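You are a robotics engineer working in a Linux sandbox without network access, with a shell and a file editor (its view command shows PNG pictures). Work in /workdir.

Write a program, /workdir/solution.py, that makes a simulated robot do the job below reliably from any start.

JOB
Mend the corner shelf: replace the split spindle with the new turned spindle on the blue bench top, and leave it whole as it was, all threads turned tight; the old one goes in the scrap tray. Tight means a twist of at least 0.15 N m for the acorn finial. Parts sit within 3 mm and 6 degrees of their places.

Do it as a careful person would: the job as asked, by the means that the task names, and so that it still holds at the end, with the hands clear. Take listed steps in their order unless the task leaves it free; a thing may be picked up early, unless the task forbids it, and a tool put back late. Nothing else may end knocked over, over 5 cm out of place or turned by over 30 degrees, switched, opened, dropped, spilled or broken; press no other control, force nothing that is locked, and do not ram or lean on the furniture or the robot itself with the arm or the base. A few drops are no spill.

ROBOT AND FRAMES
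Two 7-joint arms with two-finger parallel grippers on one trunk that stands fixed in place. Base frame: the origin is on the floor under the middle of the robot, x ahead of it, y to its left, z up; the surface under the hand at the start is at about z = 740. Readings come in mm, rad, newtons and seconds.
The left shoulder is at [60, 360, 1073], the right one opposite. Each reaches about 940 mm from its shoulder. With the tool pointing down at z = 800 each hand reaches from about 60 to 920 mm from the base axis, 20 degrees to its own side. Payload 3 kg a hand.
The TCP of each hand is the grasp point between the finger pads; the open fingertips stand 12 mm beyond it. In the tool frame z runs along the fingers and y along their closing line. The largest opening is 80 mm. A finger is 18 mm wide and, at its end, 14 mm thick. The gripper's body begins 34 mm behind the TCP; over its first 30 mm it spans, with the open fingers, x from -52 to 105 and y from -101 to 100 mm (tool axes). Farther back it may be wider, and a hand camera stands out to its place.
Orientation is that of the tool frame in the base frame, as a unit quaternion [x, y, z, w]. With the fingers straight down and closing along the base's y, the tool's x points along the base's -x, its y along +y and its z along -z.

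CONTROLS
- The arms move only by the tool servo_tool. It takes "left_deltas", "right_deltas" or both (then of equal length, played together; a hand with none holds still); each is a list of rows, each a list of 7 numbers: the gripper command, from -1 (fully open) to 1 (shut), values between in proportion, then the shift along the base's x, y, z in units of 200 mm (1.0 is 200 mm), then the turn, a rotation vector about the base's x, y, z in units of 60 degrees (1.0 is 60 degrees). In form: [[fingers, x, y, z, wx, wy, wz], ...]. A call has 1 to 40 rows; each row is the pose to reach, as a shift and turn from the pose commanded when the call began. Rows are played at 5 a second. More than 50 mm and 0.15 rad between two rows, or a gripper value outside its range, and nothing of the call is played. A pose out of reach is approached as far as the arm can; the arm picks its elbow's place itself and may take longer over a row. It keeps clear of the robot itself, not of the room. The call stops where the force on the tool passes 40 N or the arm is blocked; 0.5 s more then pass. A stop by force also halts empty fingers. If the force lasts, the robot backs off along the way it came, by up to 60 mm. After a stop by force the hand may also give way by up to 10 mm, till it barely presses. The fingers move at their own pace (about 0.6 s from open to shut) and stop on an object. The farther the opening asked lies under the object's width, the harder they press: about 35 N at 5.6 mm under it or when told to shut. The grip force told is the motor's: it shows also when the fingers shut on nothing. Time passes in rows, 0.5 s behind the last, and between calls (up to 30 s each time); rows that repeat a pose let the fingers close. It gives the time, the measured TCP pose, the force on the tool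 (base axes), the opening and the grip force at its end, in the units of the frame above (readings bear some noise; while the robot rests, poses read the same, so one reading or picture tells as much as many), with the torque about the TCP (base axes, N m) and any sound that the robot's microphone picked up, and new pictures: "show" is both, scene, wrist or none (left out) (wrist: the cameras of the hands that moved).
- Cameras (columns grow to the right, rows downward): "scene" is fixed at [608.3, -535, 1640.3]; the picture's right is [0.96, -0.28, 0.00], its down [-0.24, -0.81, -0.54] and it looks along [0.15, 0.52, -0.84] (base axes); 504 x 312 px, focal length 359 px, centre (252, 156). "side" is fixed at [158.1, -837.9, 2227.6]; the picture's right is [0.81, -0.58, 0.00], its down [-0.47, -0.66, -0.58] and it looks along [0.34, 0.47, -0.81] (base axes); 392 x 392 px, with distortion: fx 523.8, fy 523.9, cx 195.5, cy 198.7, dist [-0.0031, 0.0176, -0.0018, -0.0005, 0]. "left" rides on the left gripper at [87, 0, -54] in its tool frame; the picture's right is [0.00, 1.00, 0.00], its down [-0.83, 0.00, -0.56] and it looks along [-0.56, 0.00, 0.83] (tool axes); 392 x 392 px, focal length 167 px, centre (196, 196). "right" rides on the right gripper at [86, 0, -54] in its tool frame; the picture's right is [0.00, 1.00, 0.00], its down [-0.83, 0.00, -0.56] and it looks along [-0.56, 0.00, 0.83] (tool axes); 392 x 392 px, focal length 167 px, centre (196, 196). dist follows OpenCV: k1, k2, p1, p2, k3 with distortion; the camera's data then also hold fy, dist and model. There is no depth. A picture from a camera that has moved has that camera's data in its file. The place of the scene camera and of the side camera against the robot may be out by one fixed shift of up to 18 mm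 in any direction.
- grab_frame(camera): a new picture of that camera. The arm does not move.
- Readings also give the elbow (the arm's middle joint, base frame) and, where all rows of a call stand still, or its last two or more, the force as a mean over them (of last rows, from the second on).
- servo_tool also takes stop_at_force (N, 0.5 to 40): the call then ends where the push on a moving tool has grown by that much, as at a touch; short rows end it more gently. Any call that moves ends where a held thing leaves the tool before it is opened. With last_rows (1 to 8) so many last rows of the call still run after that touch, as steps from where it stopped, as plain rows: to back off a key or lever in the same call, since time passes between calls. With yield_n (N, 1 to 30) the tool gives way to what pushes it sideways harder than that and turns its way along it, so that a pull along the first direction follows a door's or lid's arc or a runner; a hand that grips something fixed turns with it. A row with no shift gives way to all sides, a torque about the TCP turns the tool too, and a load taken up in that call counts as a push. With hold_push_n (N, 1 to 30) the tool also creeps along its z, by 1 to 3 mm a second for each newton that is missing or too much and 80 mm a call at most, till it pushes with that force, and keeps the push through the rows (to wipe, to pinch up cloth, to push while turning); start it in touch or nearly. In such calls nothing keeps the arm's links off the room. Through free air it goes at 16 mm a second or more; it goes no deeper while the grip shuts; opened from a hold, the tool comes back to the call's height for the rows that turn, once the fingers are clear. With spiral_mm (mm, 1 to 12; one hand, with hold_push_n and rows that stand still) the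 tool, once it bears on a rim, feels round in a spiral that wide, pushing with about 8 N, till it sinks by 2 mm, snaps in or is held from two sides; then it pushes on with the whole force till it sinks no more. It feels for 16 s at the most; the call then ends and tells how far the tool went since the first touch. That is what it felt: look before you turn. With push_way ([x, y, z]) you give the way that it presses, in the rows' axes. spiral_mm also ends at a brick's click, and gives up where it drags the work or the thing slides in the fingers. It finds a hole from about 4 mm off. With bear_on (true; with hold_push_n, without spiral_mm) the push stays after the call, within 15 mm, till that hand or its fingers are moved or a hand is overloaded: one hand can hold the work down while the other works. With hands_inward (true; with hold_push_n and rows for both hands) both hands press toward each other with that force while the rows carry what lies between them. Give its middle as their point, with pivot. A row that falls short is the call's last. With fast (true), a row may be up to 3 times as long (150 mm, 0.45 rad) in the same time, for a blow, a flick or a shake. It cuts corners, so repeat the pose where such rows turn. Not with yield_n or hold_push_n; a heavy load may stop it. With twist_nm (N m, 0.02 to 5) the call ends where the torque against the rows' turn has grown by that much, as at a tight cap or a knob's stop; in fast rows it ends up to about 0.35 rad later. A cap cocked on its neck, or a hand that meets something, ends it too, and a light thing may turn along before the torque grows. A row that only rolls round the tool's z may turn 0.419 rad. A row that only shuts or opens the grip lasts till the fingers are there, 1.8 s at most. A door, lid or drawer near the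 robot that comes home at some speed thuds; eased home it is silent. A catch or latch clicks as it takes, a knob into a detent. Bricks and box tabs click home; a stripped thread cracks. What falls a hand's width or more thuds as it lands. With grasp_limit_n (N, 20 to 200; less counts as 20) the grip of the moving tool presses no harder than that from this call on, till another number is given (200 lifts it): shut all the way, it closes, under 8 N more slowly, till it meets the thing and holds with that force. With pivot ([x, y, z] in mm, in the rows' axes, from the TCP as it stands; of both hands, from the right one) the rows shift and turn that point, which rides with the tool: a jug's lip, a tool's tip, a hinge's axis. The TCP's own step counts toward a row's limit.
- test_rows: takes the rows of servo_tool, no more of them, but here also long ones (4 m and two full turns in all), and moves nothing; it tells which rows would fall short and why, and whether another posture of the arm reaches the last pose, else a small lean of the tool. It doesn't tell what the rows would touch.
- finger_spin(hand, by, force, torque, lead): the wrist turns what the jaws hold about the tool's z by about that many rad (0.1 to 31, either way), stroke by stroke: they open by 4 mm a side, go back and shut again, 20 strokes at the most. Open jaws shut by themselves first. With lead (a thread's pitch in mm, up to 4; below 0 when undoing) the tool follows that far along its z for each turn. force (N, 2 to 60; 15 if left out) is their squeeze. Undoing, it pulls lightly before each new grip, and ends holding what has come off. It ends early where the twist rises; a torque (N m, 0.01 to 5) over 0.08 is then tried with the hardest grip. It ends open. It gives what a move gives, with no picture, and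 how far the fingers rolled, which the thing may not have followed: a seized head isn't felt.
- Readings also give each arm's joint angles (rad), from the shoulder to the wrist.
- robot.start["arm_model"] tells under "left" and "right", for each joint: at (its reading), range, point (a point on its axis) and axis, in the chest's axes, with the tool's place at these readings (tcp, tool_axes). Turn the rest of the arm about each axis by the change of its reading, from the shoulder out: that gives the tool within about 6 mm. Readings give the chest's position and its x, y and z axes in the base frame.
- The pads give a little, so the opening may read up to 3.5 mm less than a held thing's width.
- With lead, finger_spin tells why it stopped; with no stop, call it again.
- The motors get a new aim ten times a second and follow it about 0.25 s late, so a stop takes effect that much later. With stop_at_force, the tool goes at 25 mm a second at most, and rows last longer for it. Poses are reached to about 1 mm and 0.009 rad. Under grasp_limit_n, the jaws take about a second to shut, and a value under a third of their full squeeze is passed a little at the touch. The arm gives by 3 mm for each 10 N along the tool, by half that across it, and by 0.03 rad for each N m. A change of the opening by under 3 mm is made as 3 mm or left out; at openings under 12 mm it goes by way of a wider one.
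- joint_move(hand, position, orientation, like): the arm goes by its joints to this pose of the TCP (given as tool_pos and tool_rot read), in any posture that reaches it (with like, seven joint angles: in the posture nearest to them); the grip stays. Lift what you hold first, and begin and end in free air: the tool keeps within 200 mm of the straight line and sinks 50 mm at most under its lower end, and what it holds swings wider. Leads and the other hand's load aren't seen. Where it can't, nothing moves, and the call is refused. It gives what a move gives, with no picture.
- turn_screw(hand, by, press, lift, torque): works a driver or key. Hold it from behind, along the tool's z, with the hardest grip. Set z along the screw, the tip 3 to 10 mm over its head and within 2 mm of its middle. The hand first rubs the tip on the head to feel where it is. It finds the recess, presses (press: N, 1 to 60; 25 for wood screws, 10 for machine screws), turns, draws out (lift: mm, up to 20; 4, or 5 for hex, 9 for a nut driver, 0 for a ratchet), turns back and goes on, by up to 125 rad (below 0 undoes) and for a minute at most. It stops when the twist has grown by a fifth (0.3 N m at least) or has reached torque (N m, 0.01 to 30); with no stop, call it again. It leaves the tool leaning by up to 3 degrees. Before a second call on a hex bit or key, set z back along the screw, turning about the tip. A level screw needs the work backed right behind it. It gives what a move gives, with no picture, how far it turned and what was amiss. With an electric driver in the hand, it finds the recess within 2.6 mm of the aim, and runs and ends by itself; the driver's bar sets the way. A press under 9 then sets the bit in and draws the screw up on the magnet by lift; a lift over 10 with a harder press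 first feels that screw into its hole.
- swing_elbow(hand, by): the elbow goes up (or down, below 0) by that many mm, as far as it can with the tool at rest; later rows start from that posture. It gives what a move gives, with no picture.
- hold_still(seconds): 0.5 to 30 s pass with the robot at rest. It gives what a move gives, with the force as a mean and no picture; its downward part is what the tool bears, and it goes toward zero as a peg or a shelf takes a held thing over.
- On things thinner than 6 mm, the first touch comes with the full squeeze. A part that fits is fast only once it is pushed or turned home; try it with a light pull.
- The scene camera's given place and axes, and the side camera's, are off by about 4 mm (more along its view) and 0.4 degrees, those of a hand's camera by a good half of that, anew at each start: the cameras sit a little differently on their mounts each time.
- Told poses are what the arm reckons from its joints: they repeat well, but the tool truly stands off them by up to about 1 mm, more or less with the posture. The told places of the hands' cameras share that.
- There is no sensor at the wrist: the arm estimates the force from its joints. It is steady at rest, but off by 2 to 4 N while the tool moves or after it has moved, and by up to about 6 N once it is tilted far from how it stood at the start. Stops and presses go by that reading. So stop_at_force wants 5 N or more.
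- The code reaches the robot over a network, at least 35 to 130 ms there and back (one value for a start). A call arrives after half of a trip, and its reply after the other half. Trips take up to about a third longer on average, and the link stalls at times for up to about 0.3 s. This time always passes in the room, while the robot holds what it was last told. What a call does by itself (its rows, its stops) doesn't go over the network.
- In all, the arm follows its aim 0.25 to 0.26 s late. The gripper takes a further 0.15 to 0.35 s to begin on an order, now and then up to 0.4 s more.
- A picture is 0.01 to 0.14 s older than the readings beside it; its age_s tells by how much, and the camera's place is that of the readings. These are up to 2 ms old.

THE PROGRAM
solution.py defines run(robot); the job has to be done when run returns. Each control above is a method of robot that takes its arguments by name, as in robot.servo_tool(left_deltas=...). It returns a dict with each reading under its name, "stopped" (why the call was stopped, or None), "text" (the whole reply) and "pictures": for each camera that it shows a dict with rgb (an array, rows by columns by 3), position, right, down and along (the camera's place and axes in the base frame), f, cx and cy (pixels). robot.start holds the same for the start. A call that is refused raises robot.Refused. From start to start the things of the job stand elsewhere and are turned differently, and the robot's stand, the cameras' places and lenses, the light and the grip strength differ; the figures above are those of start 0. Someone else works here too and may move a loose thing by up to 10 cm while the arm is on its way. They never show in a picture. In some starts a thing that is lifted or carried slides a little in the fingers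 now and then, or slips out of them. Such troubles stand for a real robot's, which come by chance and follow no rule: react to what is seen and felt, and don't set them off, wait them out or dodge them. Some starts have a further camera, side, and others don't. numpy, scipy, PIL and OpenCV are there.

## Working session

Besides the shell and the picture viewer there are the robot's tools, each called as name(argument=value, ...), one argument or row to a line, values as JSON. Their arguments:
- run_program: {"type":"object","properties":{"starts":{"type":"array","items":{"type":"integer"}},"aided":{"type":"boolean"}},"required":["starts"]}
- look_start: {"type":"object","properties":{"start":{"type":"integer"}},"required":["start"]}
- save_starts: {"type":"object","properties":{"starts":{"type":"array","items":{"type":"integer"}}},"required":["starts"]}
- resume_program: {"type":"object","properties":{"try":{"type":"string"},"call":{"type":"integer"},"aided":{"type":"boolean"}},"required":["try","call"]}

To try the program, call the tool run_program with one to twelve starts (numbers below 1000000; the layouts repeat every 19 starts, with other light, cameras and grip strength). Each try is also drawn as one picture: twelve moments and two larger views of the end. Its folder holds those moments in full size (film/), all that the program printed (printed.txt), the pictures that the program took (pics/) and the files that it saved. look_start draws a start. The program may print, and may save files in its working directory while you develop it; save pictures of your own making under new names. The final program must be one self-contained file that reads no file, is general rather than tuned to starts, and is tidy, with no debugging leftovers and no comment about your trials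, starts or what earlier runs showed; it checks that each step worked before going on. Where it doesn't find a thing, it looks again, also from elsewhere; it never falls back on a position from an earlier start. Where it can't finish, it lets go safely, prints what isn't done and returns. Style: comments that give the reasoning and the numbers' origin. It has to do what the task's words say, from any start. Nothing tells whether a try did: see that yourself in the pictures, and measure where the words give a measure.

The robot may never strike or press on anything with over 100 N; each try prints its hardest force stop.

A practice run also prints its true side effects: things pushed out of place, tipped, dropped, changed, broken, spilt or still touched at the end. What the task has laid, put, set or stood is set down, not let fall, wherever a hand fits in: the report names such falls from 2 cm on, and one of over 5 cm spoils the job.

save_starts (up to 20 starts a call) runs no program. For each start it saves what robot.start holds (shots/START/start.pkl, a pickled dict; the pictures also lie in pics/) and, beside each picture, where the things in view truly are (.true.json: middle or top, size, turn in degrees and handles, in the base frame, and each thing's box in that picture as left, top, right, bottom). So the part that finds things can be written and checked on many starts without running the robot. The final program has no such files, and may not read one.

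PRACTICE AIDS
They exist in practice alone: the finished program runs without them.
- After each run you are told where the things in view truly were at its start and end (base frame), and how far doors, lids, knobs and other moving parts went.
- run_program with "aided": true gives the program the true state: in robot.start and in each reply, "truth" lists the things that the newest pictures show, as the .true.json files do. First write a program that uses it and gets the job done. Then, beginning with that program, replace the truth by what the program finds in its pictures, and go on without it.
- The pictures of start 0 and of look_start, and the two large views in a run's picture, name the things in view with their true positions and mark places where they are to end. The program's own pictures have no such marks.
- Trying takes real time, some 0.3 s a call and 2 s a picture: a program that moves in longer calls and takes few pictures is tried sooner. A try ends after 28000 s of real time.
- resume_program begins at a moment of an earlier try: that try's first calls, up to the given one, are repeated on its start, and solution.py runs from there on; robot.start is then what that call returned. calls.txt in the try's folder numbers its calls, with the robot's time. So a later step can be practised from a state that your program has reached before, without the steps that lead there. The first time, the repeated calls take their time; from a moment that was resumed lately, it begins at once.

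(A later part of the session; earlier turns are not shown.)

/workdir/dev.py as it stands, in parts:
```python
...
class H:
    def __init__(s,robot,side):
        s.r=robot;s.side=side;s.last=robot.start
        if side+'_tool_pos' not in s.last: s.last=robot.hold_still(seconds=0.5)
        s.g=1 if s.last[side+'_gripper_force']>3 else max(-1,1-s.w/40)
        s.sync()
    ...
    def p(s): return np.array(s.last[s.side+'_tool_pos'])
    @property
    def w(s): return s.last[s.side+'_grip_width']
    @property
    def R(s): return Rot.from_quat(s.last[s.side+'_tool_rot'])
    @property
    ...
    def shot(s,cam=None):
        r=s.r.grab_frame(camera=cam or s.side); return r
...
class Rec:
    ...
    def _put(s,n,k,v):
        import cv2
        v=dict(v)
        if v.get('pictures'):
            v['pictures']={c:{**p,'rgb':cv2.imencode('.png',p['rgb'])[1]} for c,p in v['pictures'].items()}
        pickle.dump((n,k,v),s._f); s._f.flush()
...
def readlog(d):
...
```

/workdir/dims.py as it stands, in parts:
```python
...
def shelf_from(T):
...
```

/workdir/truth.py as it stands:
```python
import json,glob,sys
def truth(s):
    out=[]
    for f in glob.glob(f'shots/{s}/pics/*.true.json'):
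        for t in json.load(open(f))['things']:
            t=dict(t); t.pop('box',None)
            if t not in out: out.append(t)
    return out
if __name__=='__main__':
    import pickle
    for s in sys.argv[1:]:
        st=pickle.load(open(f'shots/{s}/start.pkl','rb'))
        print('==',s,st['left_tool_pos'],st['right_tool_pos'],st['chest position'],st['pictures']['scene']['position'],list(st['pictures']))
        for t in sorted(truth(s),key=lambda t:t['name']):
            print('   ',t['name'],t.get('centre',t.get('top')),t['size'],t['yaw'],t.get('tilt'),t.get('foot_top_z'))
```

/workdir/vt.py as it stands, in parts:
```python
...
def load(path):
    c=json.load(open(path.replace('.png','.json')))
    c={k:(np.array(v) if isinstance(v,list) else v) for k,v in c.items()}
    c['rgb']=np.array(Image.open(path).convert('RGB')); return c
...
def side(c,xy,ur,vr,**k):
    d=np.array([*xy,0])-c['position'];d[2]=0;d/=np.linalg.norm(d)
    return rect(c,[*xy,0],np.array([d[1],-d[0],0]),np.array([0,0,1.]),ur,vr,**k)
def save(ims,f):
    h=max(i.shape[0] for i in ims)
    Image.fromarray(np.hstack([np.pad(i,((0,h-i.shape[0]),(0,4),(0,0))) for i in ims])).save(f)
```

View /workdir/pics/m1.png

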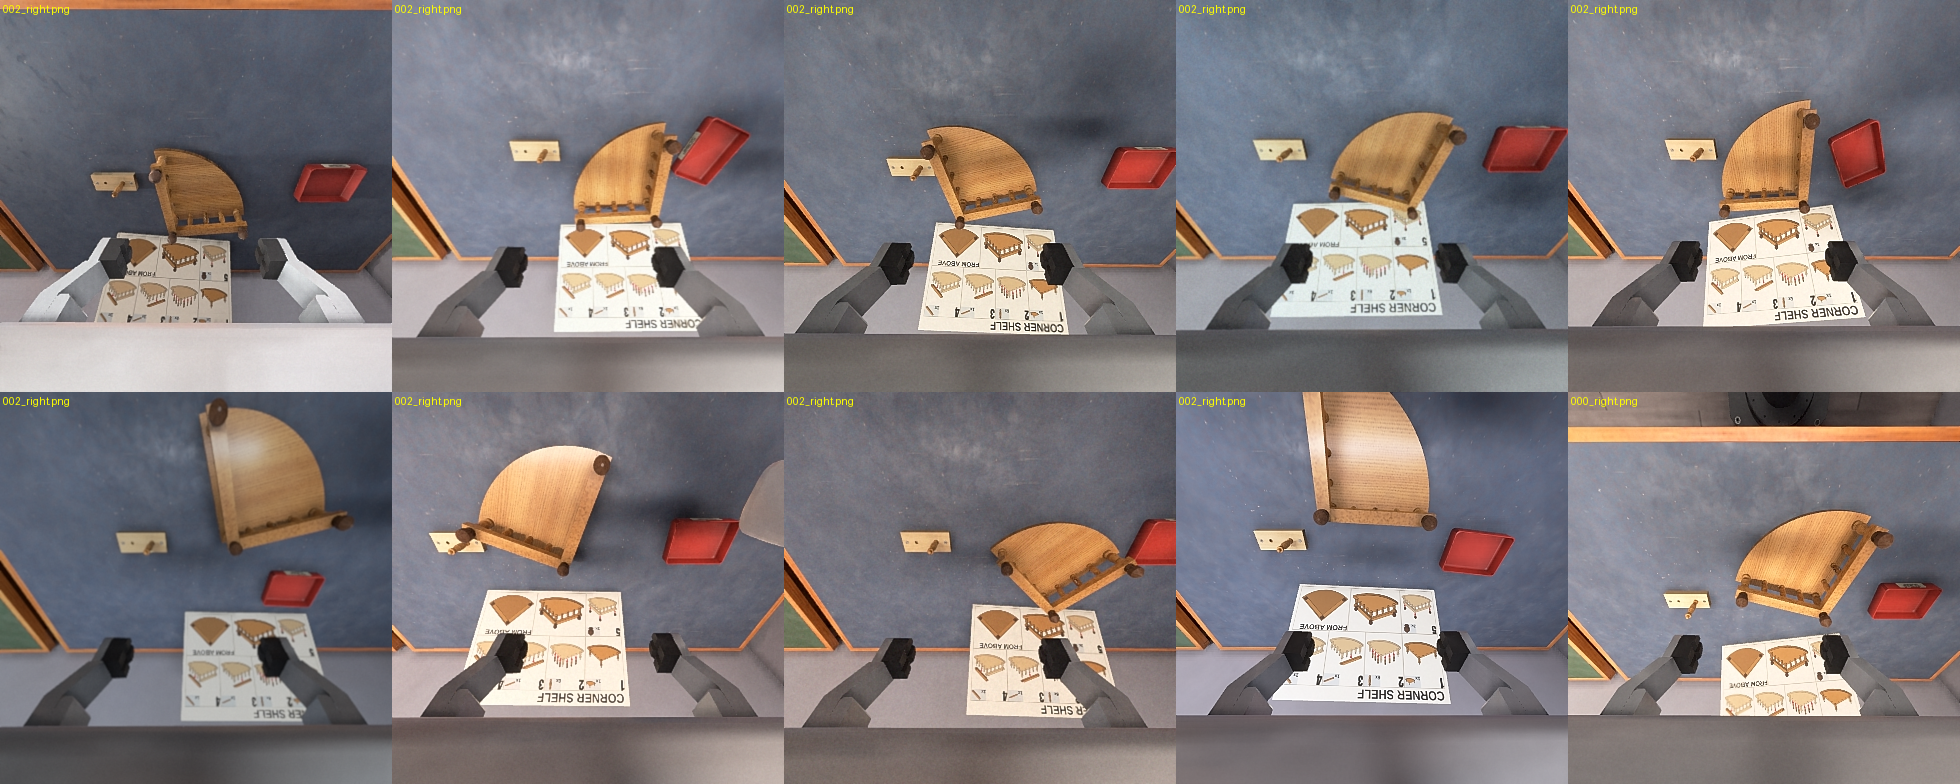

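```bash
cd /workdir && cat runs/010_start1/pics/026_right.json; echo; python3 -c "
from vt import *
c=load('runs/010_start1/pics/026_right.png'); d=load('runs/010_start1/pics/036_right.png')
save([side(c,[508,-225],(-25,25),(735,885),s=7),side(d,[615,-360],(-25,25),(735,885),s=7),cv2.resize(c['rgb'],None,fx=2.6,fy=2.6,interpolation=cv2.INTER_CUBIC)],'pics/m1.png')"
```

```text
{"position": [388.0, -223.9, 865.6], "right": [-0.0004, 1.0, 0.0043], "down": [0.4385, -0.0036, 0.8988], "along": [0.8988, 0.0022, -0.4384], "f": 166.9, "cx": 196.0, "cy": 196.0, "age_s": 0.027}
```

View /workdir/pics/m1.png

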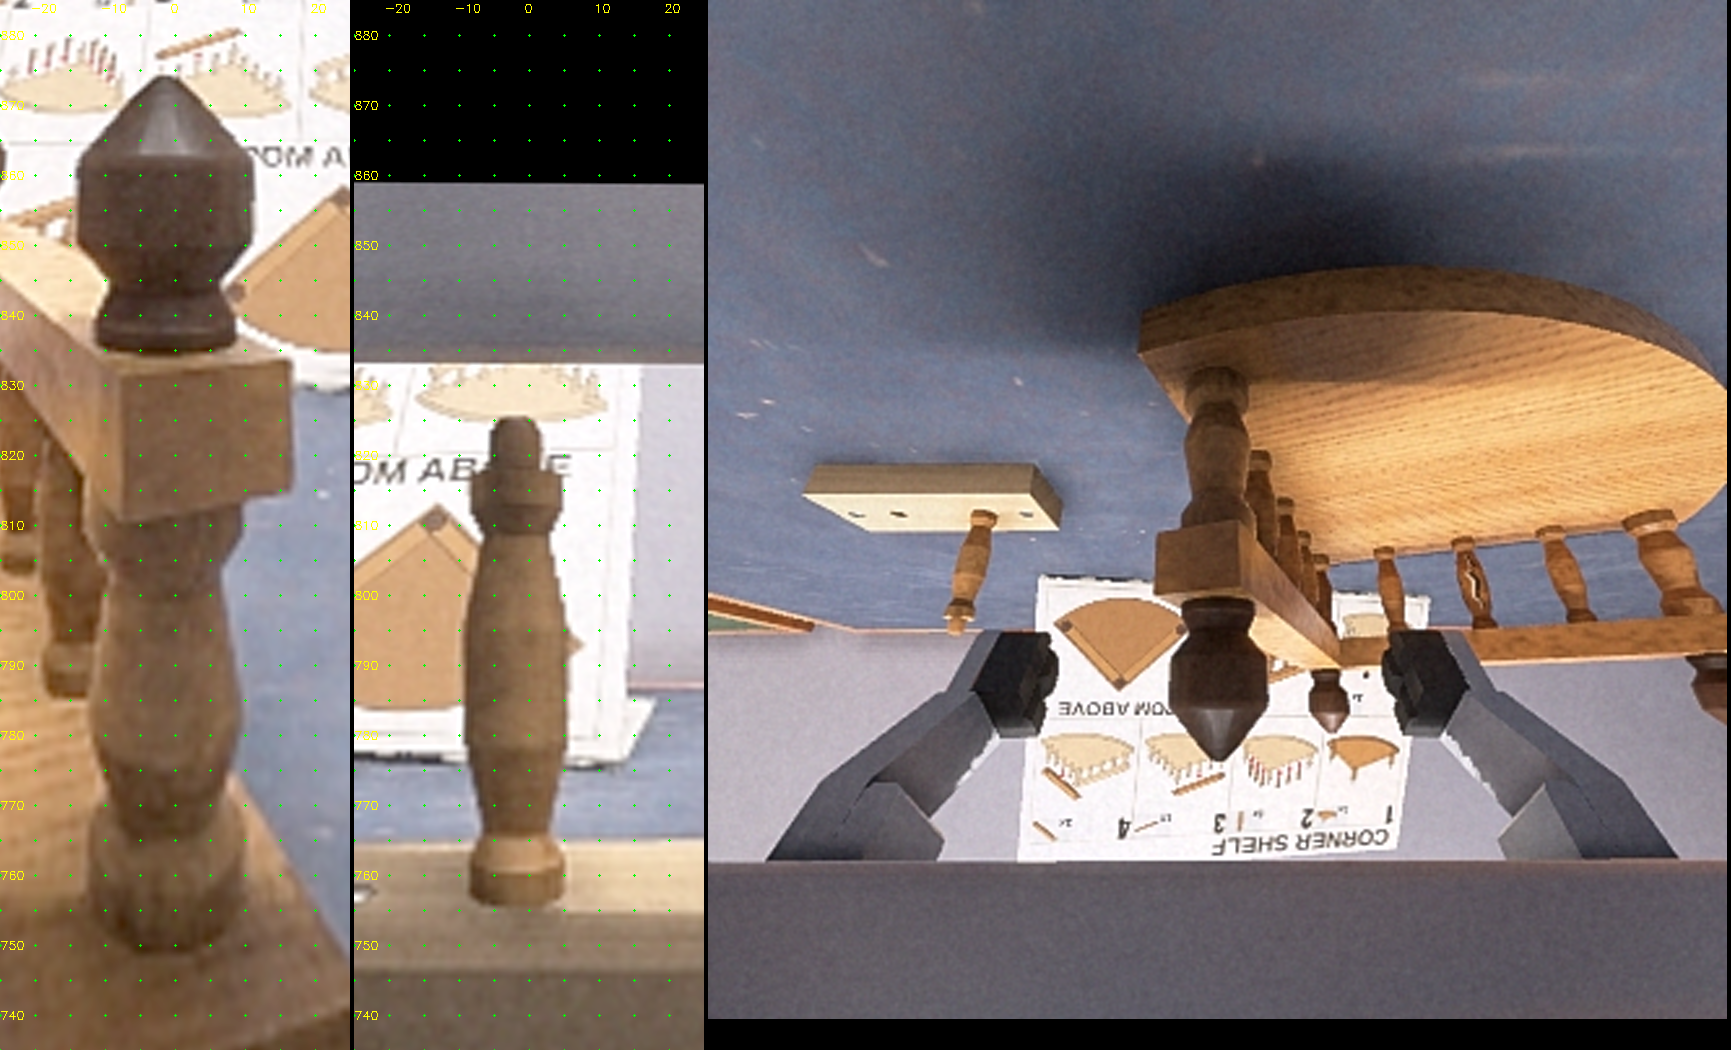

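```bash
mkdir -p /workdir/src && cd /workdir && cat > src/a_models.py <<'EOF'
"""Mend the corner shelf: swap its split spindle for the new one.

The spindles are caught between the board and two rails, which three acorn
finials clamp on the posts' studs. So the finials and the rails come off and
wait on the bench, the spindles change places, and all goes back in reverse.
The right hand does the work; the left one, on whose side the scrap tray stands,
takes the old spindle away. Things are found by matching measured shapes to the
hand cameras' pictures, afresh before every grasp and every fitting.

Lengths are in mm and angles in rad. A pose is a 4 x 4 matrix.
"""
import itertools

import cv2
import numpy as np
from scipy.ndimage import map_coordinates
from scipy.optimize import least_squares
from scipy.spatial.transform import Rotation

# ---------------------------------------------------------------- the things
# Sizes are measured on close-up pictures. The shelf's frame lies on the bench
# under the corner post, x along the lower rail and y along the upper one.
BENCH = 740.0
SPAN = 197.0                # from post to post
BOARD_TOP = 20.0
RAIL_SEAT = 80.0            # the posts' shoulders
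RAIL_TOP = 98.0
STUD_TOP = 105.0
TENON = 8.0                 # length of a spindle's round end
POSTS = [(0.0, SPAN), (0.0, 0.0), (SPAN, 0.0)]
SOCKETS = [(SPAN * k / 4, 0.0) for k in (1, 2, 3)] + [(0.0, SPAN * k / 4) for k in (1, 2, 3)]

# What a surface looks like; NOTHING is the bench or whatever else lies behind.
NOTHING, WOOD, DARK, STEEL, PALE, RED, HIDDEN = range(7)


class Failed(Exception):
    """A step did not work out."""


def pose(x=0.0, y=0.0, z=0.0, yaw=0.0, pitch=0.0):
    result = np.eye(4)
    result[:3, :3] = Rotation.from_euler("ZY", [yaw, pitch]).as_matrix()
    result[:3, 3] = x, y, z
    return result


def moved(frame, points):
    return np.asarray(points, float) @ frame[:3, :3].T + frame[:3, 3]


def yaw_of(frame):
    return np.arctan2(-frame[0, 1], frame[1, 1])


def wrapped(angle):
    return (angle + np.pi) % (2 * np.pi) - np.pi


def prism(look, corners, low, high):
    """A convex piece: its look, and points some 10 mm apart along its edges."""
    corners = np.array(corners, float)
    rim = np.vstack([np.linspace(a, b, int(np.linalg.norm(b - a) / 10) + 1, endpoint=False)
                     for a, b in zip(corners, np.roll(corners, -1, axis=0))])
    return look, np.array([(x, y, z) for z in (low, high) for x, y in rim])


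def box(look, x0, x1, half_width, low, high):
    return prism(look, [(x0, -half_width), (x1, -half_width), (x1, half_width), (x0, half_width)], low, high)


def turned(look, *sections):
    """The convex pieces of a lathe-turned thing; a section lists (height, radius)."""
    angles = np.linspace(0, 2 * np.pi, 20, endpoint=False)
    return [(look, np.array([(r * np.cos(a), r * np.sin(a), z) for z, r in section for a in angles]))
            for section in sections]


def placed(shape, frame):
    return [(look, moved(frame, points)) for look, points in shape]


FINIAL = turned(DARK, [(0, 10), (3, 10), (8, 8)], [(8, 8), (14, 13), (26, 13), (38, 1.5)])
SPINDLE = turned(WOOD, [(0, 2.5), (1.5, 4), (8, 4)], [(8, 7), (12, 7), (16, 5)],
                 [(16, 5), (30, 7.5), (46, 7.5), (60, 5)],
                 [(60, 5), (64, 7), (68, 7)], [(68, 4), (74.5, 4), (76, 2.5)])
POST = (turned(WOOD, [(20, 11), (28, 11), (35, 8)], [(35, 8), (50, 10), (65, 8)], [(65, 8), (72, 11), (80, 11)])
        + turned(STEEL, [(RAIL_SEAT, 3), (RAIL_TOP, 3)], [(RAIL_TOP, 3), (STUD_TOP, 3)]))
ARC = [(238 * np.cos(a) - 18, 238 * np.sin(a) - 18) for a in np.linspace(0, np.pi / 2, 40)]
BOARD = [prism(WOOD, [(-18, -18)] + ARC, 0, BOARD_TOP)] + [p for xy in POSTS for p in placed(POST, pose(*xy))]
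# A rail's frame lies on its underside, midway between its stud holes, with the half lap at -x.
LOWER_RAIL = [box(WOOD, -86.5, 114.5, 12, 0, 18), box(WOOD, -110.5, -86.5, 12, 0, 9)]
UPPER_RAIL = [box(WOOD, -86.5, 114.5, 12, 0, 18), box(WOOD, -110.5, -86.5, 12, 9, 18)]
# The block that holds the new spindle, about that spindle.
BLOCK = [box(PALE, -35, 75, 20, 0, 19)]
TRAY = [box(RED, -75, 75, 55, 0, 35)]


class Thing:
    def __init__(self, name, shape, where=None):
        self.name, self.shape, self.pose = name, shape, where


EOF
cat > src/b_vision.py <<'EOF'
# -------------------------------------------------------------------- seeing
def ramp(value, low, high):
    return np.clip((value - low) / (high - low), 0, 1)


class Picture:
    """A hand camera's picture, with its geometry and its colours sorted."""

    def __init__(self, shot, tool, opening, mount):
        self.rgb = shot["rgb"].astype(np.float32)
        self.position = np.array(shot["position"], float)
        self.axes = np.array([shot["right"], shot["down"], shot["along"]], float)
        self.focal, self.centre = shot["f"], np.array([shot["cx"], shot["cy"]]) - 0.5
        self.tool, self.mount = tool, mount
        # Colour ratios don't change with shadows; the constant tames the grain in the dark.
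        red, green, blue = cv2.GaussianBlur(self.rgb, (0, 0), 0.6).transpose(2, 0, 1)
        self.warmth = (red - blue) / (red + blue + 12)
        self.redness = (red - green) / (red + green + 12)
        self.light = np.log(red + green + blue + 30)
        fingers = [[(x, side * (opening / 2 + y), z) for x in (-10, 10)
                    for y, z in ((0, 12), (15, 12), (30, -36), (0, -45), (30, -45))] for side in (-1, 1)]
        palm = [(x, y, z) for x, z in ((25, -34), (25, -52)) for y in (-100, 100)]
        body = [(HIDDEN, np.array(points)) for points in fingers + [palm]]
        self.hidden = cv2.dilate(self.draw(placed(body, tool)), np.ones((11, 11), np.uint8)) > 0

    def seen_from(self, points, mount=None):
        """Points in the camera's axes; mount is the camera's small shift and turn off its told place."""
        mount = self.mount if mount is None else mount
        local = (points - self.position) @ self.axes.T
        return local + mount[:3] + np.cross(mount[3:], local)

    def project(self, points, mount=None):
        local = self.seen_from(points, mount)
        return self.centre + self.focal * local[..., :2] / np.maximum(local[..., 2:], 1.0)

    def outlines(self, pieces):
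        """Each piece's look and outline, back to front: the camera is above, so higher pieces hide lower ones."""
        def order(piece):
            look, points = piece
            return round(points[:, 2].min()), look != STEEL, -np.linalg.norm(points.mean(0) - self.position)
        for look, points in sorted(pieces, key=order):
            points = points[self.seen_from(points)[:, 2] > 12]
            if len(points) > 2:
                yield look, points[cv2.convexHull(self.project(points).astype(np.float32), returnPoints=False)[:, 0]]

    def draw(self, pieces):
        """What each pixel should look like."""
        looks = np.zeros(self.rgb.shape[:2], np.uint8)
        for look, outline in self.outlines(pieces):
            cv2.fillConvexPoly(looks, np.round(self.project(outline) * 16).astype(np.int32), look, shift=4)
        return looks

    @staticmethod
    def read(image, pixels, order=1, outside=0):
        return map_coordinates(image, [pixels[..., 1], pixels[..., 0]], order=order, cval=outside)

    def edges(self, pieces, others, reach):
        """Look for the pieces' outlines within reach pixels of where they are expected.

        Gives outline points, their outward normals in the picture, the pixels where
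        the edge was found, and whether it was distinct there.
        """
        looks = self.draw(pieces + others)
        looks[self.hidden] = HIDDEN
        points, normals, kinds = [np.zeros((0, 3))], [np.zeros((0, 2))], []
        for look, outline in self.outlines(pieces):
            loop = np.vstack([outline, outline[:1]])
            along = np.r_[0, np.cumsum(np.linalg.norm(np.diff(loop, axis=0), axis=1))]
            marks = np.arange(0.5, along[-1], 1.0 if along[-1] < 150 else 2.5)
            side = np.diff(self.project(loop), axis=0)[np.searchsorted(along, marks) - 1]
            points.append(np.column_stack([np.interp(marks, along, c) for c in loop.T]))
            normals.append(side[:, ::-1] * [1, -1] / (np.linalg.norm(side, axis=1, keepdims=True) + 1e-9))
            kinds += [look] * len(marks)
        points, normals, kinds = np.vstack(points), np.vstack(normals), np.array(kinds)
        pixels = self.project(points)
        deep, inner, outer, beyond, far = (self.read(looks, pixels + step * normals, 0, HIDDEN)
                                           for step in (-3, -1, 1.5, 3.5, reach))
        usable = ((inner == kinds) & (outer != kinds) & (outer == beyond) & (deep != HIDDEN) & (far != HIDDEN)
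                  & np.isin(outer, (NOTHING, WOOD, PALE)) & ((outer != WOOD) | np.isin(kinds, (DARK, STEEL))))
        points, normals, kinds, pixels, outer = (a[usable] for a in (points, normals, kinds, pixels, outer))

        # Across an edge, the measure that tells the two sides apart falls by 0.1 or more within 2 pixels.
        steps = np.arange(-reach - 1, reach + 1.01, 0.25)
        lines = pixels[:, None] + steps[:, None] * normals[:, None]
        profile = self.read(self.warmth, lines)
        for chosen, image in (((kinds == DARK) & (outer != NOTHING), -0.5 * self.light),
                              (kinds == STEEL, -self.warmth), (kinds == RED, self.redness)):
            profile[chosen] = self.read(image, lines[chosen])
        fall, steps = profile[:, :-8] - profile[:, 8:], steps[4:-4]
        best = np.argmax(fall * (1 - 0.3 * (steps / reach) ** 2), axis=1)
        distinct = (fall[np.arange(len(best)), best] > 0.07) & (np.abs(steps[best]) < reach)
        found = pixels + steps[best][:, None] * normals

        # Ratios favour the brighter side, so the edge is then set where the two colours mix half and half.
        steps = np.linspace(-2, 2, 17)
        lines = found[:, None] + steps[:, None] * normals[:, None]
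        colours = np.stack([self.read(self.rgb[..., c], lines) for c in range(3)], axis=-1)
        contrast = colours[:, :3].mean(1) - colours[:, -3:].mean(1)
        share = np.einsum("nsc,nc->ns", colours - colours[:, -3:].mean(1, keepdims=True), contrast)
        share = np.clip(share / ((contrast ** 2).sum(1, keepdims=True) + 1e-6), 0, 1)
        found += np.clip(4 * (share.mean(1) - 0.5), -1, 1)[:, None] * normals
        keep = (kinds != STEEL) | (outer == WOOD)
        return points[keep], normals[keep], found[keep], distinct[keep]


def nudge(change):
    result = np.eye(4)
    result[:3, :3] = Rotation.from_rotvec(change[3:]).as_matrix()
    result[:3, 3] = change[:3]
    return result


# How far a fit may expect to shift and turn something, along and about x, y and z.
ON_BENCH = np.array([8, 8, 0, 0, 0, 0.1])
MOUNT_ERROR = np.array([2.5, 2.5, 3.5, 0.005, 0.005, 0.005])    # from the robot's data sheet


def fit(shape, start, pictures, others=(), freedom=ON_BENCH, axes=None, calibrate=False, reaches=(8, 5, 3, 2.5)):
    """Move a shape till its outlines lie on the pictures' edges.

    Gives its pose and the share of its outline that then matches. With calibrate, the
    camera's place on the hand is corrected as well, which needs views from all round.
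    """
    frame = np.eye(4) if axes is None else axes.copy()
    if axes is None:
        frame[:3, 3] = start[:3, 3]
    rest = np.linalg.inv(frame) @ start
    values, match = np.zeros(12 if calibrate else 6), 0.0

    def where(v):
        return frame @ nudge(v[:6] * freedom) @ rest

    def misses(v, sightings):
        now, mount = where(v), v[6:] * MOUNT_ERROR if calibrate else None
        return np.concatenate([((picture.project(moved(now, points), mount) - found) * normals).sum(1)
                               for picture, points, normals, found in sightings])

    for reach in reaches:
        now, sightings, expected = where(values), [], 0
        for picture in pictures:
            points, normals, found, distinct = picture.edges(placed(shape, now), list(others), reach)
            sightings.append((picture, moved(np.linalg.inv(now), points[distinct]), normals[distinct], found[distinct]))
            expected += len(points)
        if expected < 12:
            return start, 0.0
        values = least_squares(lambda v: np.r_[misses(v, sightings), np.repeat(v, 25) / 5], values,
                               loss="cauchy", f_scale=reach / 5, max_nfev=15).x
        if calibrate:
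            pictures[0].mount[:] = values[6:] * MOUNT_ERROR
        match = np.sum(np.abs(misses(values, sightings)) < 1.2) / expected
    return where(values), match


EOF
cat > build.sh <<'EOF'
#!/bin/bash
cd /workdir && cat src/*.py > mend.py
EOF
chmod +x build.sh && ./build.sh && cat > vd.py <<'EOF'
from mend import *
import mend
from dev import readlog
from dims import shelf_from
from PIL import Image
np.set_printoptions(precision=2,suppress=True,linewidth=200)
def pics(d,side='right',mount=None):
    "list of (call index, Picture, truth)"
    out=[]; mount=np.zeros(6) if mount is None else mount
    for i,(n,k,v) in enumerate(readlog(d)):
        if side+'_tool_pos' in v: last=v
        if side in (v.get('pictures') or {}):
            T=np.eye(4); T[:3,:3]=Rotation.from_quat(last[side+'_tool_rot']).as_matrix(); T[:3,3]=last[side+'_tool_pos']
            out.append((i,Picture(v['pictures'][side],T,last[side+'_grip_width'],mount),v.get('truth')))
    return out
def true_shelf(T):
    o,a,R=shelf_from(T); return pose(*o,740,a)
def whole(fin=(0,1,2),rails=(0,1),sp=range(6)):
    s=list(mend.BOARD)
    for i in sp: s+=placed(mend.SPINDLE,pose(*SOCKETS[i],12))
    if 0 in rails: s+=placed(mend.LOWER_RAIL,pose(SPAN/2,0,80))
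    if 1 in rails: s+=placed(mend.UPPER_RAIL,pose(0,SPAN/2,80,np.pi/2))
    for i in fin: s+=placed(mend.FINIAL,pose(*POSTS[i],98))
    return s
def diff(A,B):
    c=[65,65,0]; return np.r_[(moved(A,c)-moved(B,c))[:2],np.degrees(wrapped(yaw_of(A)-yaw_of(B)))]
def overlay(p,pieces,others=(),s=3,reach=2.5,crop=None):
    im=cv2.resize(p.rgb.astype(np.uint8),None,fx=s,fy=s,interpolation=cv2.INTER_CUBIC)
    hid=cv2.resize(p.hidden.astype(np.uint8),None,fx=s,fy=s); im[hid>0]=im[hid>0]*0.7+[40,0,40]
    P,N,F,D=p.edges(pieces,list(others),reach)
    for a,b,d in zip(p.project(P),F,D):
        e=np.linalg.norm(a-b); col=(255,0,255) if not d else (0,255,0) if e<0.5 else (255,255,0) if e<1.2 else (255,0,0)
        a=(a+.5)*s; b=a+((b+.5)*s-a)*3
        cv2.line(im,tuple(a.astype(int)),tuple((b if d else a).astype(int)),col,1)
    if crop: im=im[crop[2]*s:crop[3]*s,crop[0]*s:crop[1]*s]
    return im
def sheet(ims,cols,f='pics/m1.png'):
    h=max(i.shape[0] for i in ims);w=max(i.shape[1] for i in ims)
    W=np.zeros((h*((len(ims)+cols-1)//cols),w*cols,3),np.uint8)
    for k,i in enumerate(ims): W[k//cols*h:k//cols*h+i.shape[0],k%cols*w:k%cols*w+i.shape[1]]=i if i.ndim==3 else i[...,None]
    Image.fromarray(W).save(f)
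EOF
cat > t2.py <<'EOF'
from vd import *
import time
for d in ['010_start1']+[f'006_start{s}' for s in (0,2,4,5,6,7,13,14,17)]:
    P=pics('runs/'+d); T=true_shelf(P[0][2]); V=[p for i,p,t in (P[1:6] if '010' in d else P[2:6])]
    t0=time.time(); S,m=fit(whole(),T@pose(3,-3,0,0.02),V,calibrate=True)
    print(d,diff(S,T),round(m,2),V[0].mount*[1,1,1,1e3,1e3,1e3],round(time.time()-t0,1))
    print('    ',*[diff(fit(whole(),S@pose(2,2,0,.01),[p])[0],S) for p in V+[P[0][1]]])
    if '010' in d: sheet([overlay(p,placed(whole(),S)) for p in (V[1],V[4])],2)
EOF
python3 t2.py
```

```text
010_start1 [-0.86  1.68  0.  ] 0.82 [ 0.14 -0.02  2.1   4.26  0.86 -0.14] 0.7
     [0.1  0.05 0.07] [ 0.   -0.1   0.07] [-0.43 -0.03 -0.09] [0.   0.22 0.05] [-0.08 -0.11 -0.08] [-0.12 -0.43 -0.04]
006_start0 [ 0.06  0.67 -0.04] 0.78 [-1.98 -2.29  2.44  0.27  3.35  3.05] 0.6
     [ 0.01 -0.12 -0.01] [ 0.04 -0.05 -0.02] [-0.44  0.   -0.1 ] [0.17 0.13 0.07] [-1.06 -2.27  0.02]
006_start2 [0.88 0.89 0.16] 0.83 [ 1.4   1.94  2.8  -1.89 -1.91 -1.43] 0.5
     [-0.13 -0.12  0.01] [-0.08  0.07 -0.03] [-0.03  0.34 -0.01] [ 0.09 -0.03  0.  ] [ 0.91  0.37 -0.15]
006_start4 [-0.97  0.74 -0.06] 0.88 [-1.91 -0.79  0.77 -1.18  1.55  1.99] 0.5
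     [ 0.02 -0.14  0.06] [-0.06 -0.01  0.  ] [-0.08  0.06 -0.09] [ 0.03  0.01 -0.  ] [-0.52 -0.21  0.1 ]
006_start5 [ 0.65 -0.88  0.02] 0.81 [ 1.33  0.96  4.12  3.58 -0.88 -1.11] 0.5
     [-0.18 -0.16  0.13] [-0.09  0.13 -0.01] [ 0.    0.08 -0.12] [ 0.09 -0.06 -0.03] [ 0.58  0.49 -0.07]
006_start6 [-0.57  0.51 -0.03] 0.85 [ 0.27 -1.15  3.67 -2.39 -2.07 -0.87] 0.5
     [-0.05 -0.1   0.04] [ 0.02  0.07 -0.01] [-0.08 -0.14 -0.04] [ 0.07  0.05 -0.01] [ 0.19 -0.19  0.01]
006_start7 [-0.41  0.22  0.31] 0.85 [-0.15  1.71  2.64 -0.64 -2.16 -1.23] 0.5
     [ 0.1  -0.04  0.09] [-0.01  0.03  0.03] [ 0.03 -0.09 -0.08] [-0.02  0.   -0.04] [-0.55 -1.03 -0.28]
006_start13 [-0.72  0.31  0.19] 0.86 [ 0.03 -0.39  4.26  0.04  0.81  0.99] 0.5
     [ 0.03 -0.05  0.06] [-0.02  0.02 -0.01] [-0.06 -0.11 -0.08] [-0.02  0.05  0.02] [-0.97 -0.29 -0.02]
006_start14 [-0.84 -1.09 -0.14] 0.77 [-1.66  2.44  3.19  3.21 -0.36  0.85] 0.5
     [-0.02  0.22  0.09] [ 0.03 -0.13 -0.  ] [-0.29 -0.16 -0.1 ] [-0.05  0.1   0.04] [ 0.32 -0.22 -0.1 ]
006_start17 [-1.24 -0.7   0.13] 0.87 [ 0.67 -1.48  3.36  3.35  6.39  4.44] 0.6
     [-0.01 -0.42  0.05] [-0.17  0.03  0.08] [-0.29  0.16 -0.14] [ 0.13  0.03 -0.05] [-0.44 -1.99 -0.2 ]
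```

View /workdir/pics/m1.png

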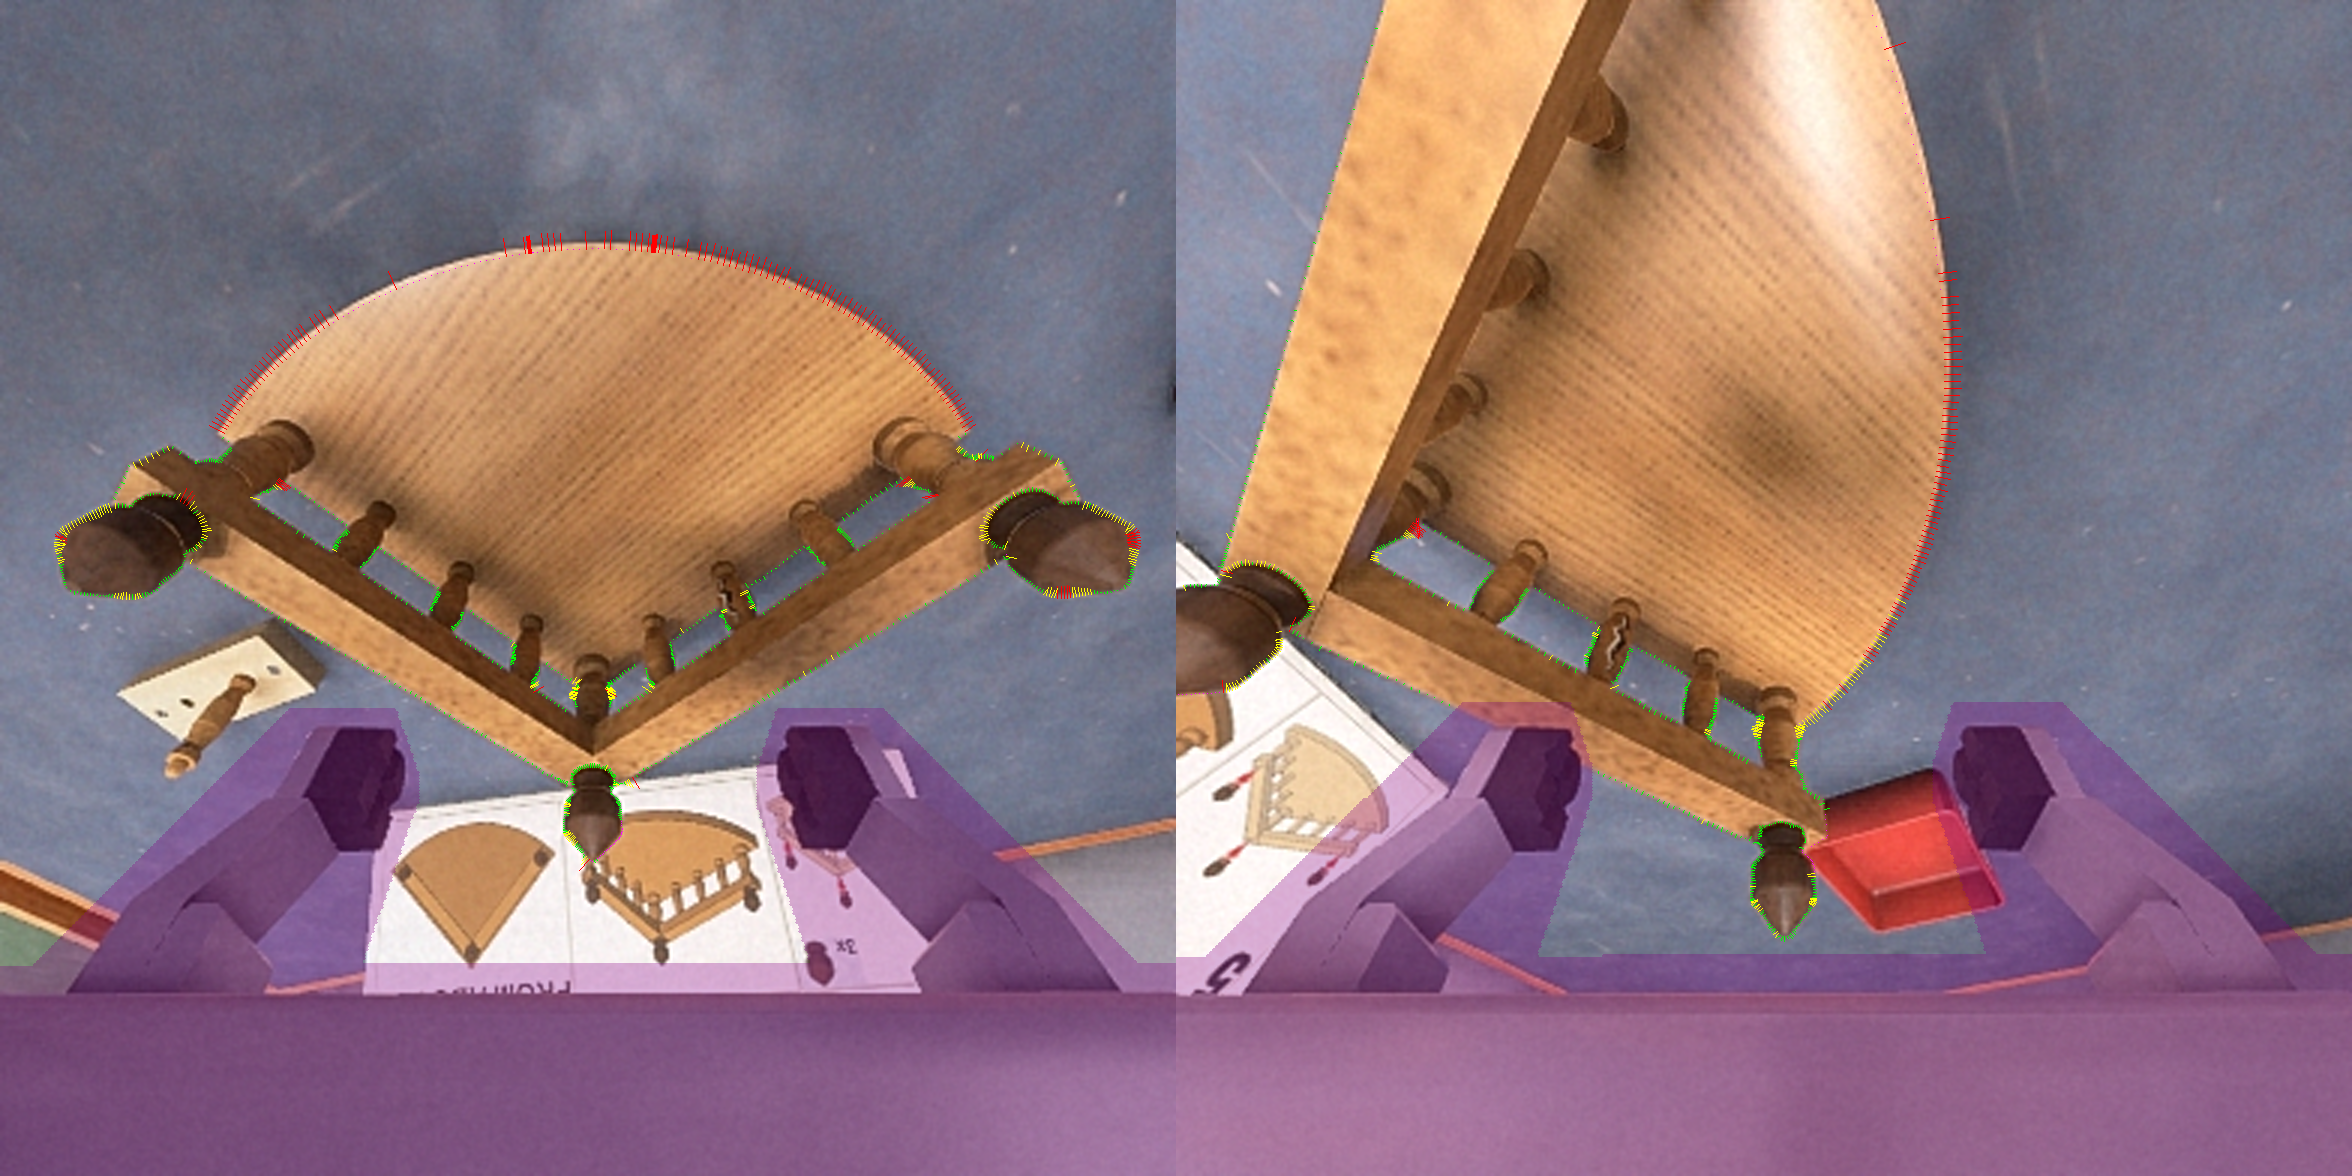

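```bash
cd /workdir && cat > dimfit.py <<'EOF'
from vd import *
from scipy.spatial import cKDTree
D=dict(span=197.5,R=240,c=18,bt=20,rs=80,rt=98,hw=12,e0=12,e1=16,f0=10,fz1=3,fz2=8,f2=8,fz3=14,f3=13,fz4=26,f4=13,fz5=38,f5=1.5,
 p0=11,pz1=8,pz2=15,p2=8,p3=10,s1=7,sz2=12,sz3=16,s3=5,sz4=30,s4=7.5)
def pr(look,corners,low,high,ns):
    corners=np.array(corners,float)
    rim=np.vstack([np.linspace(a,b,n,endpoint=False) for a,b,n in zip(corners,np.roll(corners,-1,0),ns)])
    return look,np.array([(x,y,z) for z in (low,high) for x,y in rim])
def model(d):
    globals().update({'_'+k:v for k,v in d.items()})
    F=turned(DARK,[(0,_f0),(_fz1,_f0),(_fz2,_f2)],[(_fz2,_f2),(_fz3,_f3),(_fz4,_f4),(_fz5,_f5)])
    S=turned(WOOD,[(8,_s1),(_sz2,_s1),(_sz3,_s3)],[(_sz3,_s3),(_sz4,_s4),(76-_sz4,_s4),(76-_sz3,_s3)],[(76-_sz3,_s3),(76-_sz2,_s1),(68,_s1)])
    Po=turned(WOOD,[(20,_p0),(20+_pz1,_p0),(20+_pz2,_p2)],[(20+_pz2,_p2),(50,_p3),(80-_pz2,_p2)],[(80-_pz2,_p2),(80-_pz1,_p0),(80,_p0)])
    arc=[(_R*np.cos(a)-_c,_R*np.sin(a)-_c) for a in np.linspace(0,np.pi/2,40)]
    s=[pr(WOOD,[(-_c,-_c)]+arc,0,_bt,[24]+[1]*39+[24])]
    r=[pr(WOOD,[(-_e0,-_hw),(_span+_e1,-_hw),(_span+_e1,_hw),(-_e0,_hw)],_rs,_rt,[22,3,22,3])]
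    s+=r+placed(r,pose(yaw=np.pi/2))
    for xy in ((0,0),(_span,0),(0,_span)): s+=placed(Po,pose(*xy))+placed(F,pose(*xy,_rt))
    for k in (1,2,3): s+=placed(S,pose(_span*k/4,0,12))+placed(S,pose(0,_span*k/4,12))
    return s
def dense(s):
    out=[]
    for l,p in s:
        if len(p)%20==0 and len(p)<=80:
            q=p.reshape(-1,20,3); out+=[(a*(1-t)+b*t) for a,b in zip(q,q[1:]) for t in np.linspace(0,1,6)]
        else: out.append(p)
    return np.vstack(out)
import sys
FIX=sys.argv[1].split(',') if len(sys.argv)>1 else []
for f in FIX:
    if '=' in f: D[f.split('=')[0]]=float(f.split('=')[1])
FIX=[f.split('=')[0] for f in FIX]
sets=[]
for d in ['010_start1']+[f'006_start{s}' for s in (0,2,4,5,6,7,13,14,17)]:
    P=pics('runs/'+d); T=true_shelf(P[0][2]); V=[p for i,p,t in (P[0:7] if '010' in d else P[0:6])]
    sets.append([T,T,V])
K=[k for k in D if k not in FIX]; bias=0
for it in range(5):
    M=model(D); X=dense(M); tree=cKDTree(X); dX=[(dense(model({**D,k:D[k]+.1}))-X)/.1 for k in K]
    A=np.eye(len(K)+1)*1; b=np.zeros(len(K)+1); ms=[]
    for st in sets:
        S,m=fit(M,st[1],st[2],calibrate=True,reaches=(8,4,3) if it==0 else (3,3)); st[1]=S; ms.append(m)
        Js=[];rs=[]
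        for p in st[2]:
            P,N,F,G=p.edges(placed(M,S),[],4); P,N,F=P[G],N[G],F[G]
            L=moved(np.linalg.inv(S),P); idx=tree.query(L)[1]
            f=lambda L,S=S,m=None:((p.project(moved(S,L),m)-F)*N).sum(1)
            r=f(L); J=[(f(L+.1*x[idx])-r)/.1 for x in dX]+[np.ones(len(r))]
            J+=[f(L,S@pose(.1))-r,f(L,S@pose(0,.1))-r,f(L,S@pose(yaw=.001))-r]+[f(L,S,p.mount+.1*np.eye(6)[i]*MOUNT_ERROR)-r for i in range(6)]
            Js.append(np.array(J).T);rs.append(r+bias)
        J=np.vstack(Js);r=np.concatenate(rs);w=1/(1+(r/(1.5 if it<2 else .6))**2)
        H=J.T@(J*w[:,None]);g=J.T@(r*w);n=len(K)+1
        Hi=np.linalg.inv(H[n:,n:]); A+=H[:n,:n]-H[:n,n:]@Hi@H[n:,:n]; b+=g[:n]-H[:n,n:]@Hi@g[n:]
    x=-np.linalg.solve(A,b)
    for k,v in zip(K,x): D[k]+=v
    bias+=x[-1]
print({k:round(float(v),2) for k,v in D.items()},bias,np.round(ms,2))
for T,S,V in sets: print(diff(S,T),V[0].mount*[1,1,1,1e3,1e3,1e3])
T,S,V=sets[0]; sheet([overlay(p,placed(model(D),S)) for p in (V[2],V[6])],2)
EOF
python3 dimfit.py bt,rt; python3 dimfit.py bt,rt,rs,span=197,fz5
```

```text
{'span': 197.2, 'R': 240.45, 'c': 17.93, 'bt': 20.0, 'rs': 80.37, 'rt': 98.0, 'hw': 12.22, 'e0': 11.67, 'e1': 15.86, 'f0': 10.4, 'fz1': 2.08, 'fz2': 7.72, 'f2': 7.68, 'fz3': 13.43, 'f3': 12.47, 'fz4': 25.02, 'f4': 12.81, 'fz5': 36.9, 'f5': 2.91, 'p0': 11.39, 'pz1': 7.51, 'pz2': 17.56, 'p2': 9.01, 'p3': 10.19, 's1': 8.07, 'sz2': 15.43, 'sz3': 18.35, 's3': 5.01, 'sz4': 30.56, 's4': 7.49} -0.0917229229536875 [0.95 0.89 0.92 0.95 0.95 0.95 0.99 0.96 0.9  0.95]
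[-0.57  1.56  0.06] [ 0.42 -0.03  2.54  4.19 -0.5   0.55]
[0.53 0.55 0.21] [-1.3  -2.95  3.08 -1.65 -0.6   5.32]
[1.06 1.07 0.18] [ 1.22  1.38  3.05 -4.69 -1.13 -0.77]
[-0.7   0.48 -0.1 ] [-1.39 -1.33  1.13 -3.38 -0.02  1.24]
[ 0.95 -0.82 -0.  ] [ 1.08  0.11  4.28 -0.7   0.38 -1.01]
[-0.4   0.74  0.04] [ 0.31 -1.57  3.99 -4.26 -2.35  0.32]
[-0.37  0.09  0.16] [ 0.29  1.51  2.84 -1.48 -3.33 -4.03]
[-0.29  0.09 -0.13] [-0.15 -0.76  4.6  -1.73  3.39 -4.01]
[-0.51 -1.04 -0.08] [-1.87  1.95  3.52  1.09  0.15  2.4 ]
[-1.02 -1.21 -0.04] [ 2.73 -1.93  4.01  2.58 -0.18 -1.56]
{'span': 197.0, 'R': 240.28, 'c': 17.94, 'bt': 20.0, 'rs': 80.0, 'rt': 98.0, 'hw': 12.15, 'e0': 11.67, 'e1': 15.88, 'f0': 10.46, 'fz1': 1.69, 'fz2': 7.57, 'f2': 7.77, 'fz3': 13.29, 'f3': 12.47, 'fz4': 24.94, 'f4': 12.8, 'fz5': 38.0, 'f5': 1.79, 'p0': 11.44, 'pz1': 7.55, 'pz2': 17.52, 'p2': 9.07, 'p3': 10.2, 's1': 7.79, 'sz2': 15.86, 'sz3': 17.72, 's3': 4.89, 'sz4': 30.69, 's4': 7.51} -0.10699587220867461 [0.95 0.89 0.92 0.95 0.95 0.95 0.98 0.96 0.9  0.94]
[-0.67  1.62  0.09] [ 0.42  0.04  2.33  4.21 -0.64  0.97]
[0.45 0.63 0.22] [-1.28 -2.85  2.83 -1.54 -0.72  5.51]
[0.99 0.98 0.17] [ 1.24  1.47  2.8  -4.65 -1.13 -0.84]
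[-0.8   0.56 -0.08] [-1.38 -1.23  0.89 -3.28 -0.14  1.59]
[ 0.85 -0.87 -0.01] [ 1.1   0.24  4.02 -0.52  0.3  -1.07]
[-0.47  0.65  0.03] [ 0.35 -1.46  3.72 -4.19 -2.45  0.2 ]
[-0.46  0.14  0.18] [ 0.44  1.61  2.61 -1.36 -3.98 -4.03]
[-0.4   0.05 -0.13] [-0.12 -0.68  4.35 -1.8   3.29 -3.98]
[-0.63 -1.03 -0.07] [-1.84  2.03  3.27  1.09 -0.01  2.57]
[-1.05 -1.12 -0.02] [ 2.81 -1.89  3.71  2.34 -0.65 -1.35]
```

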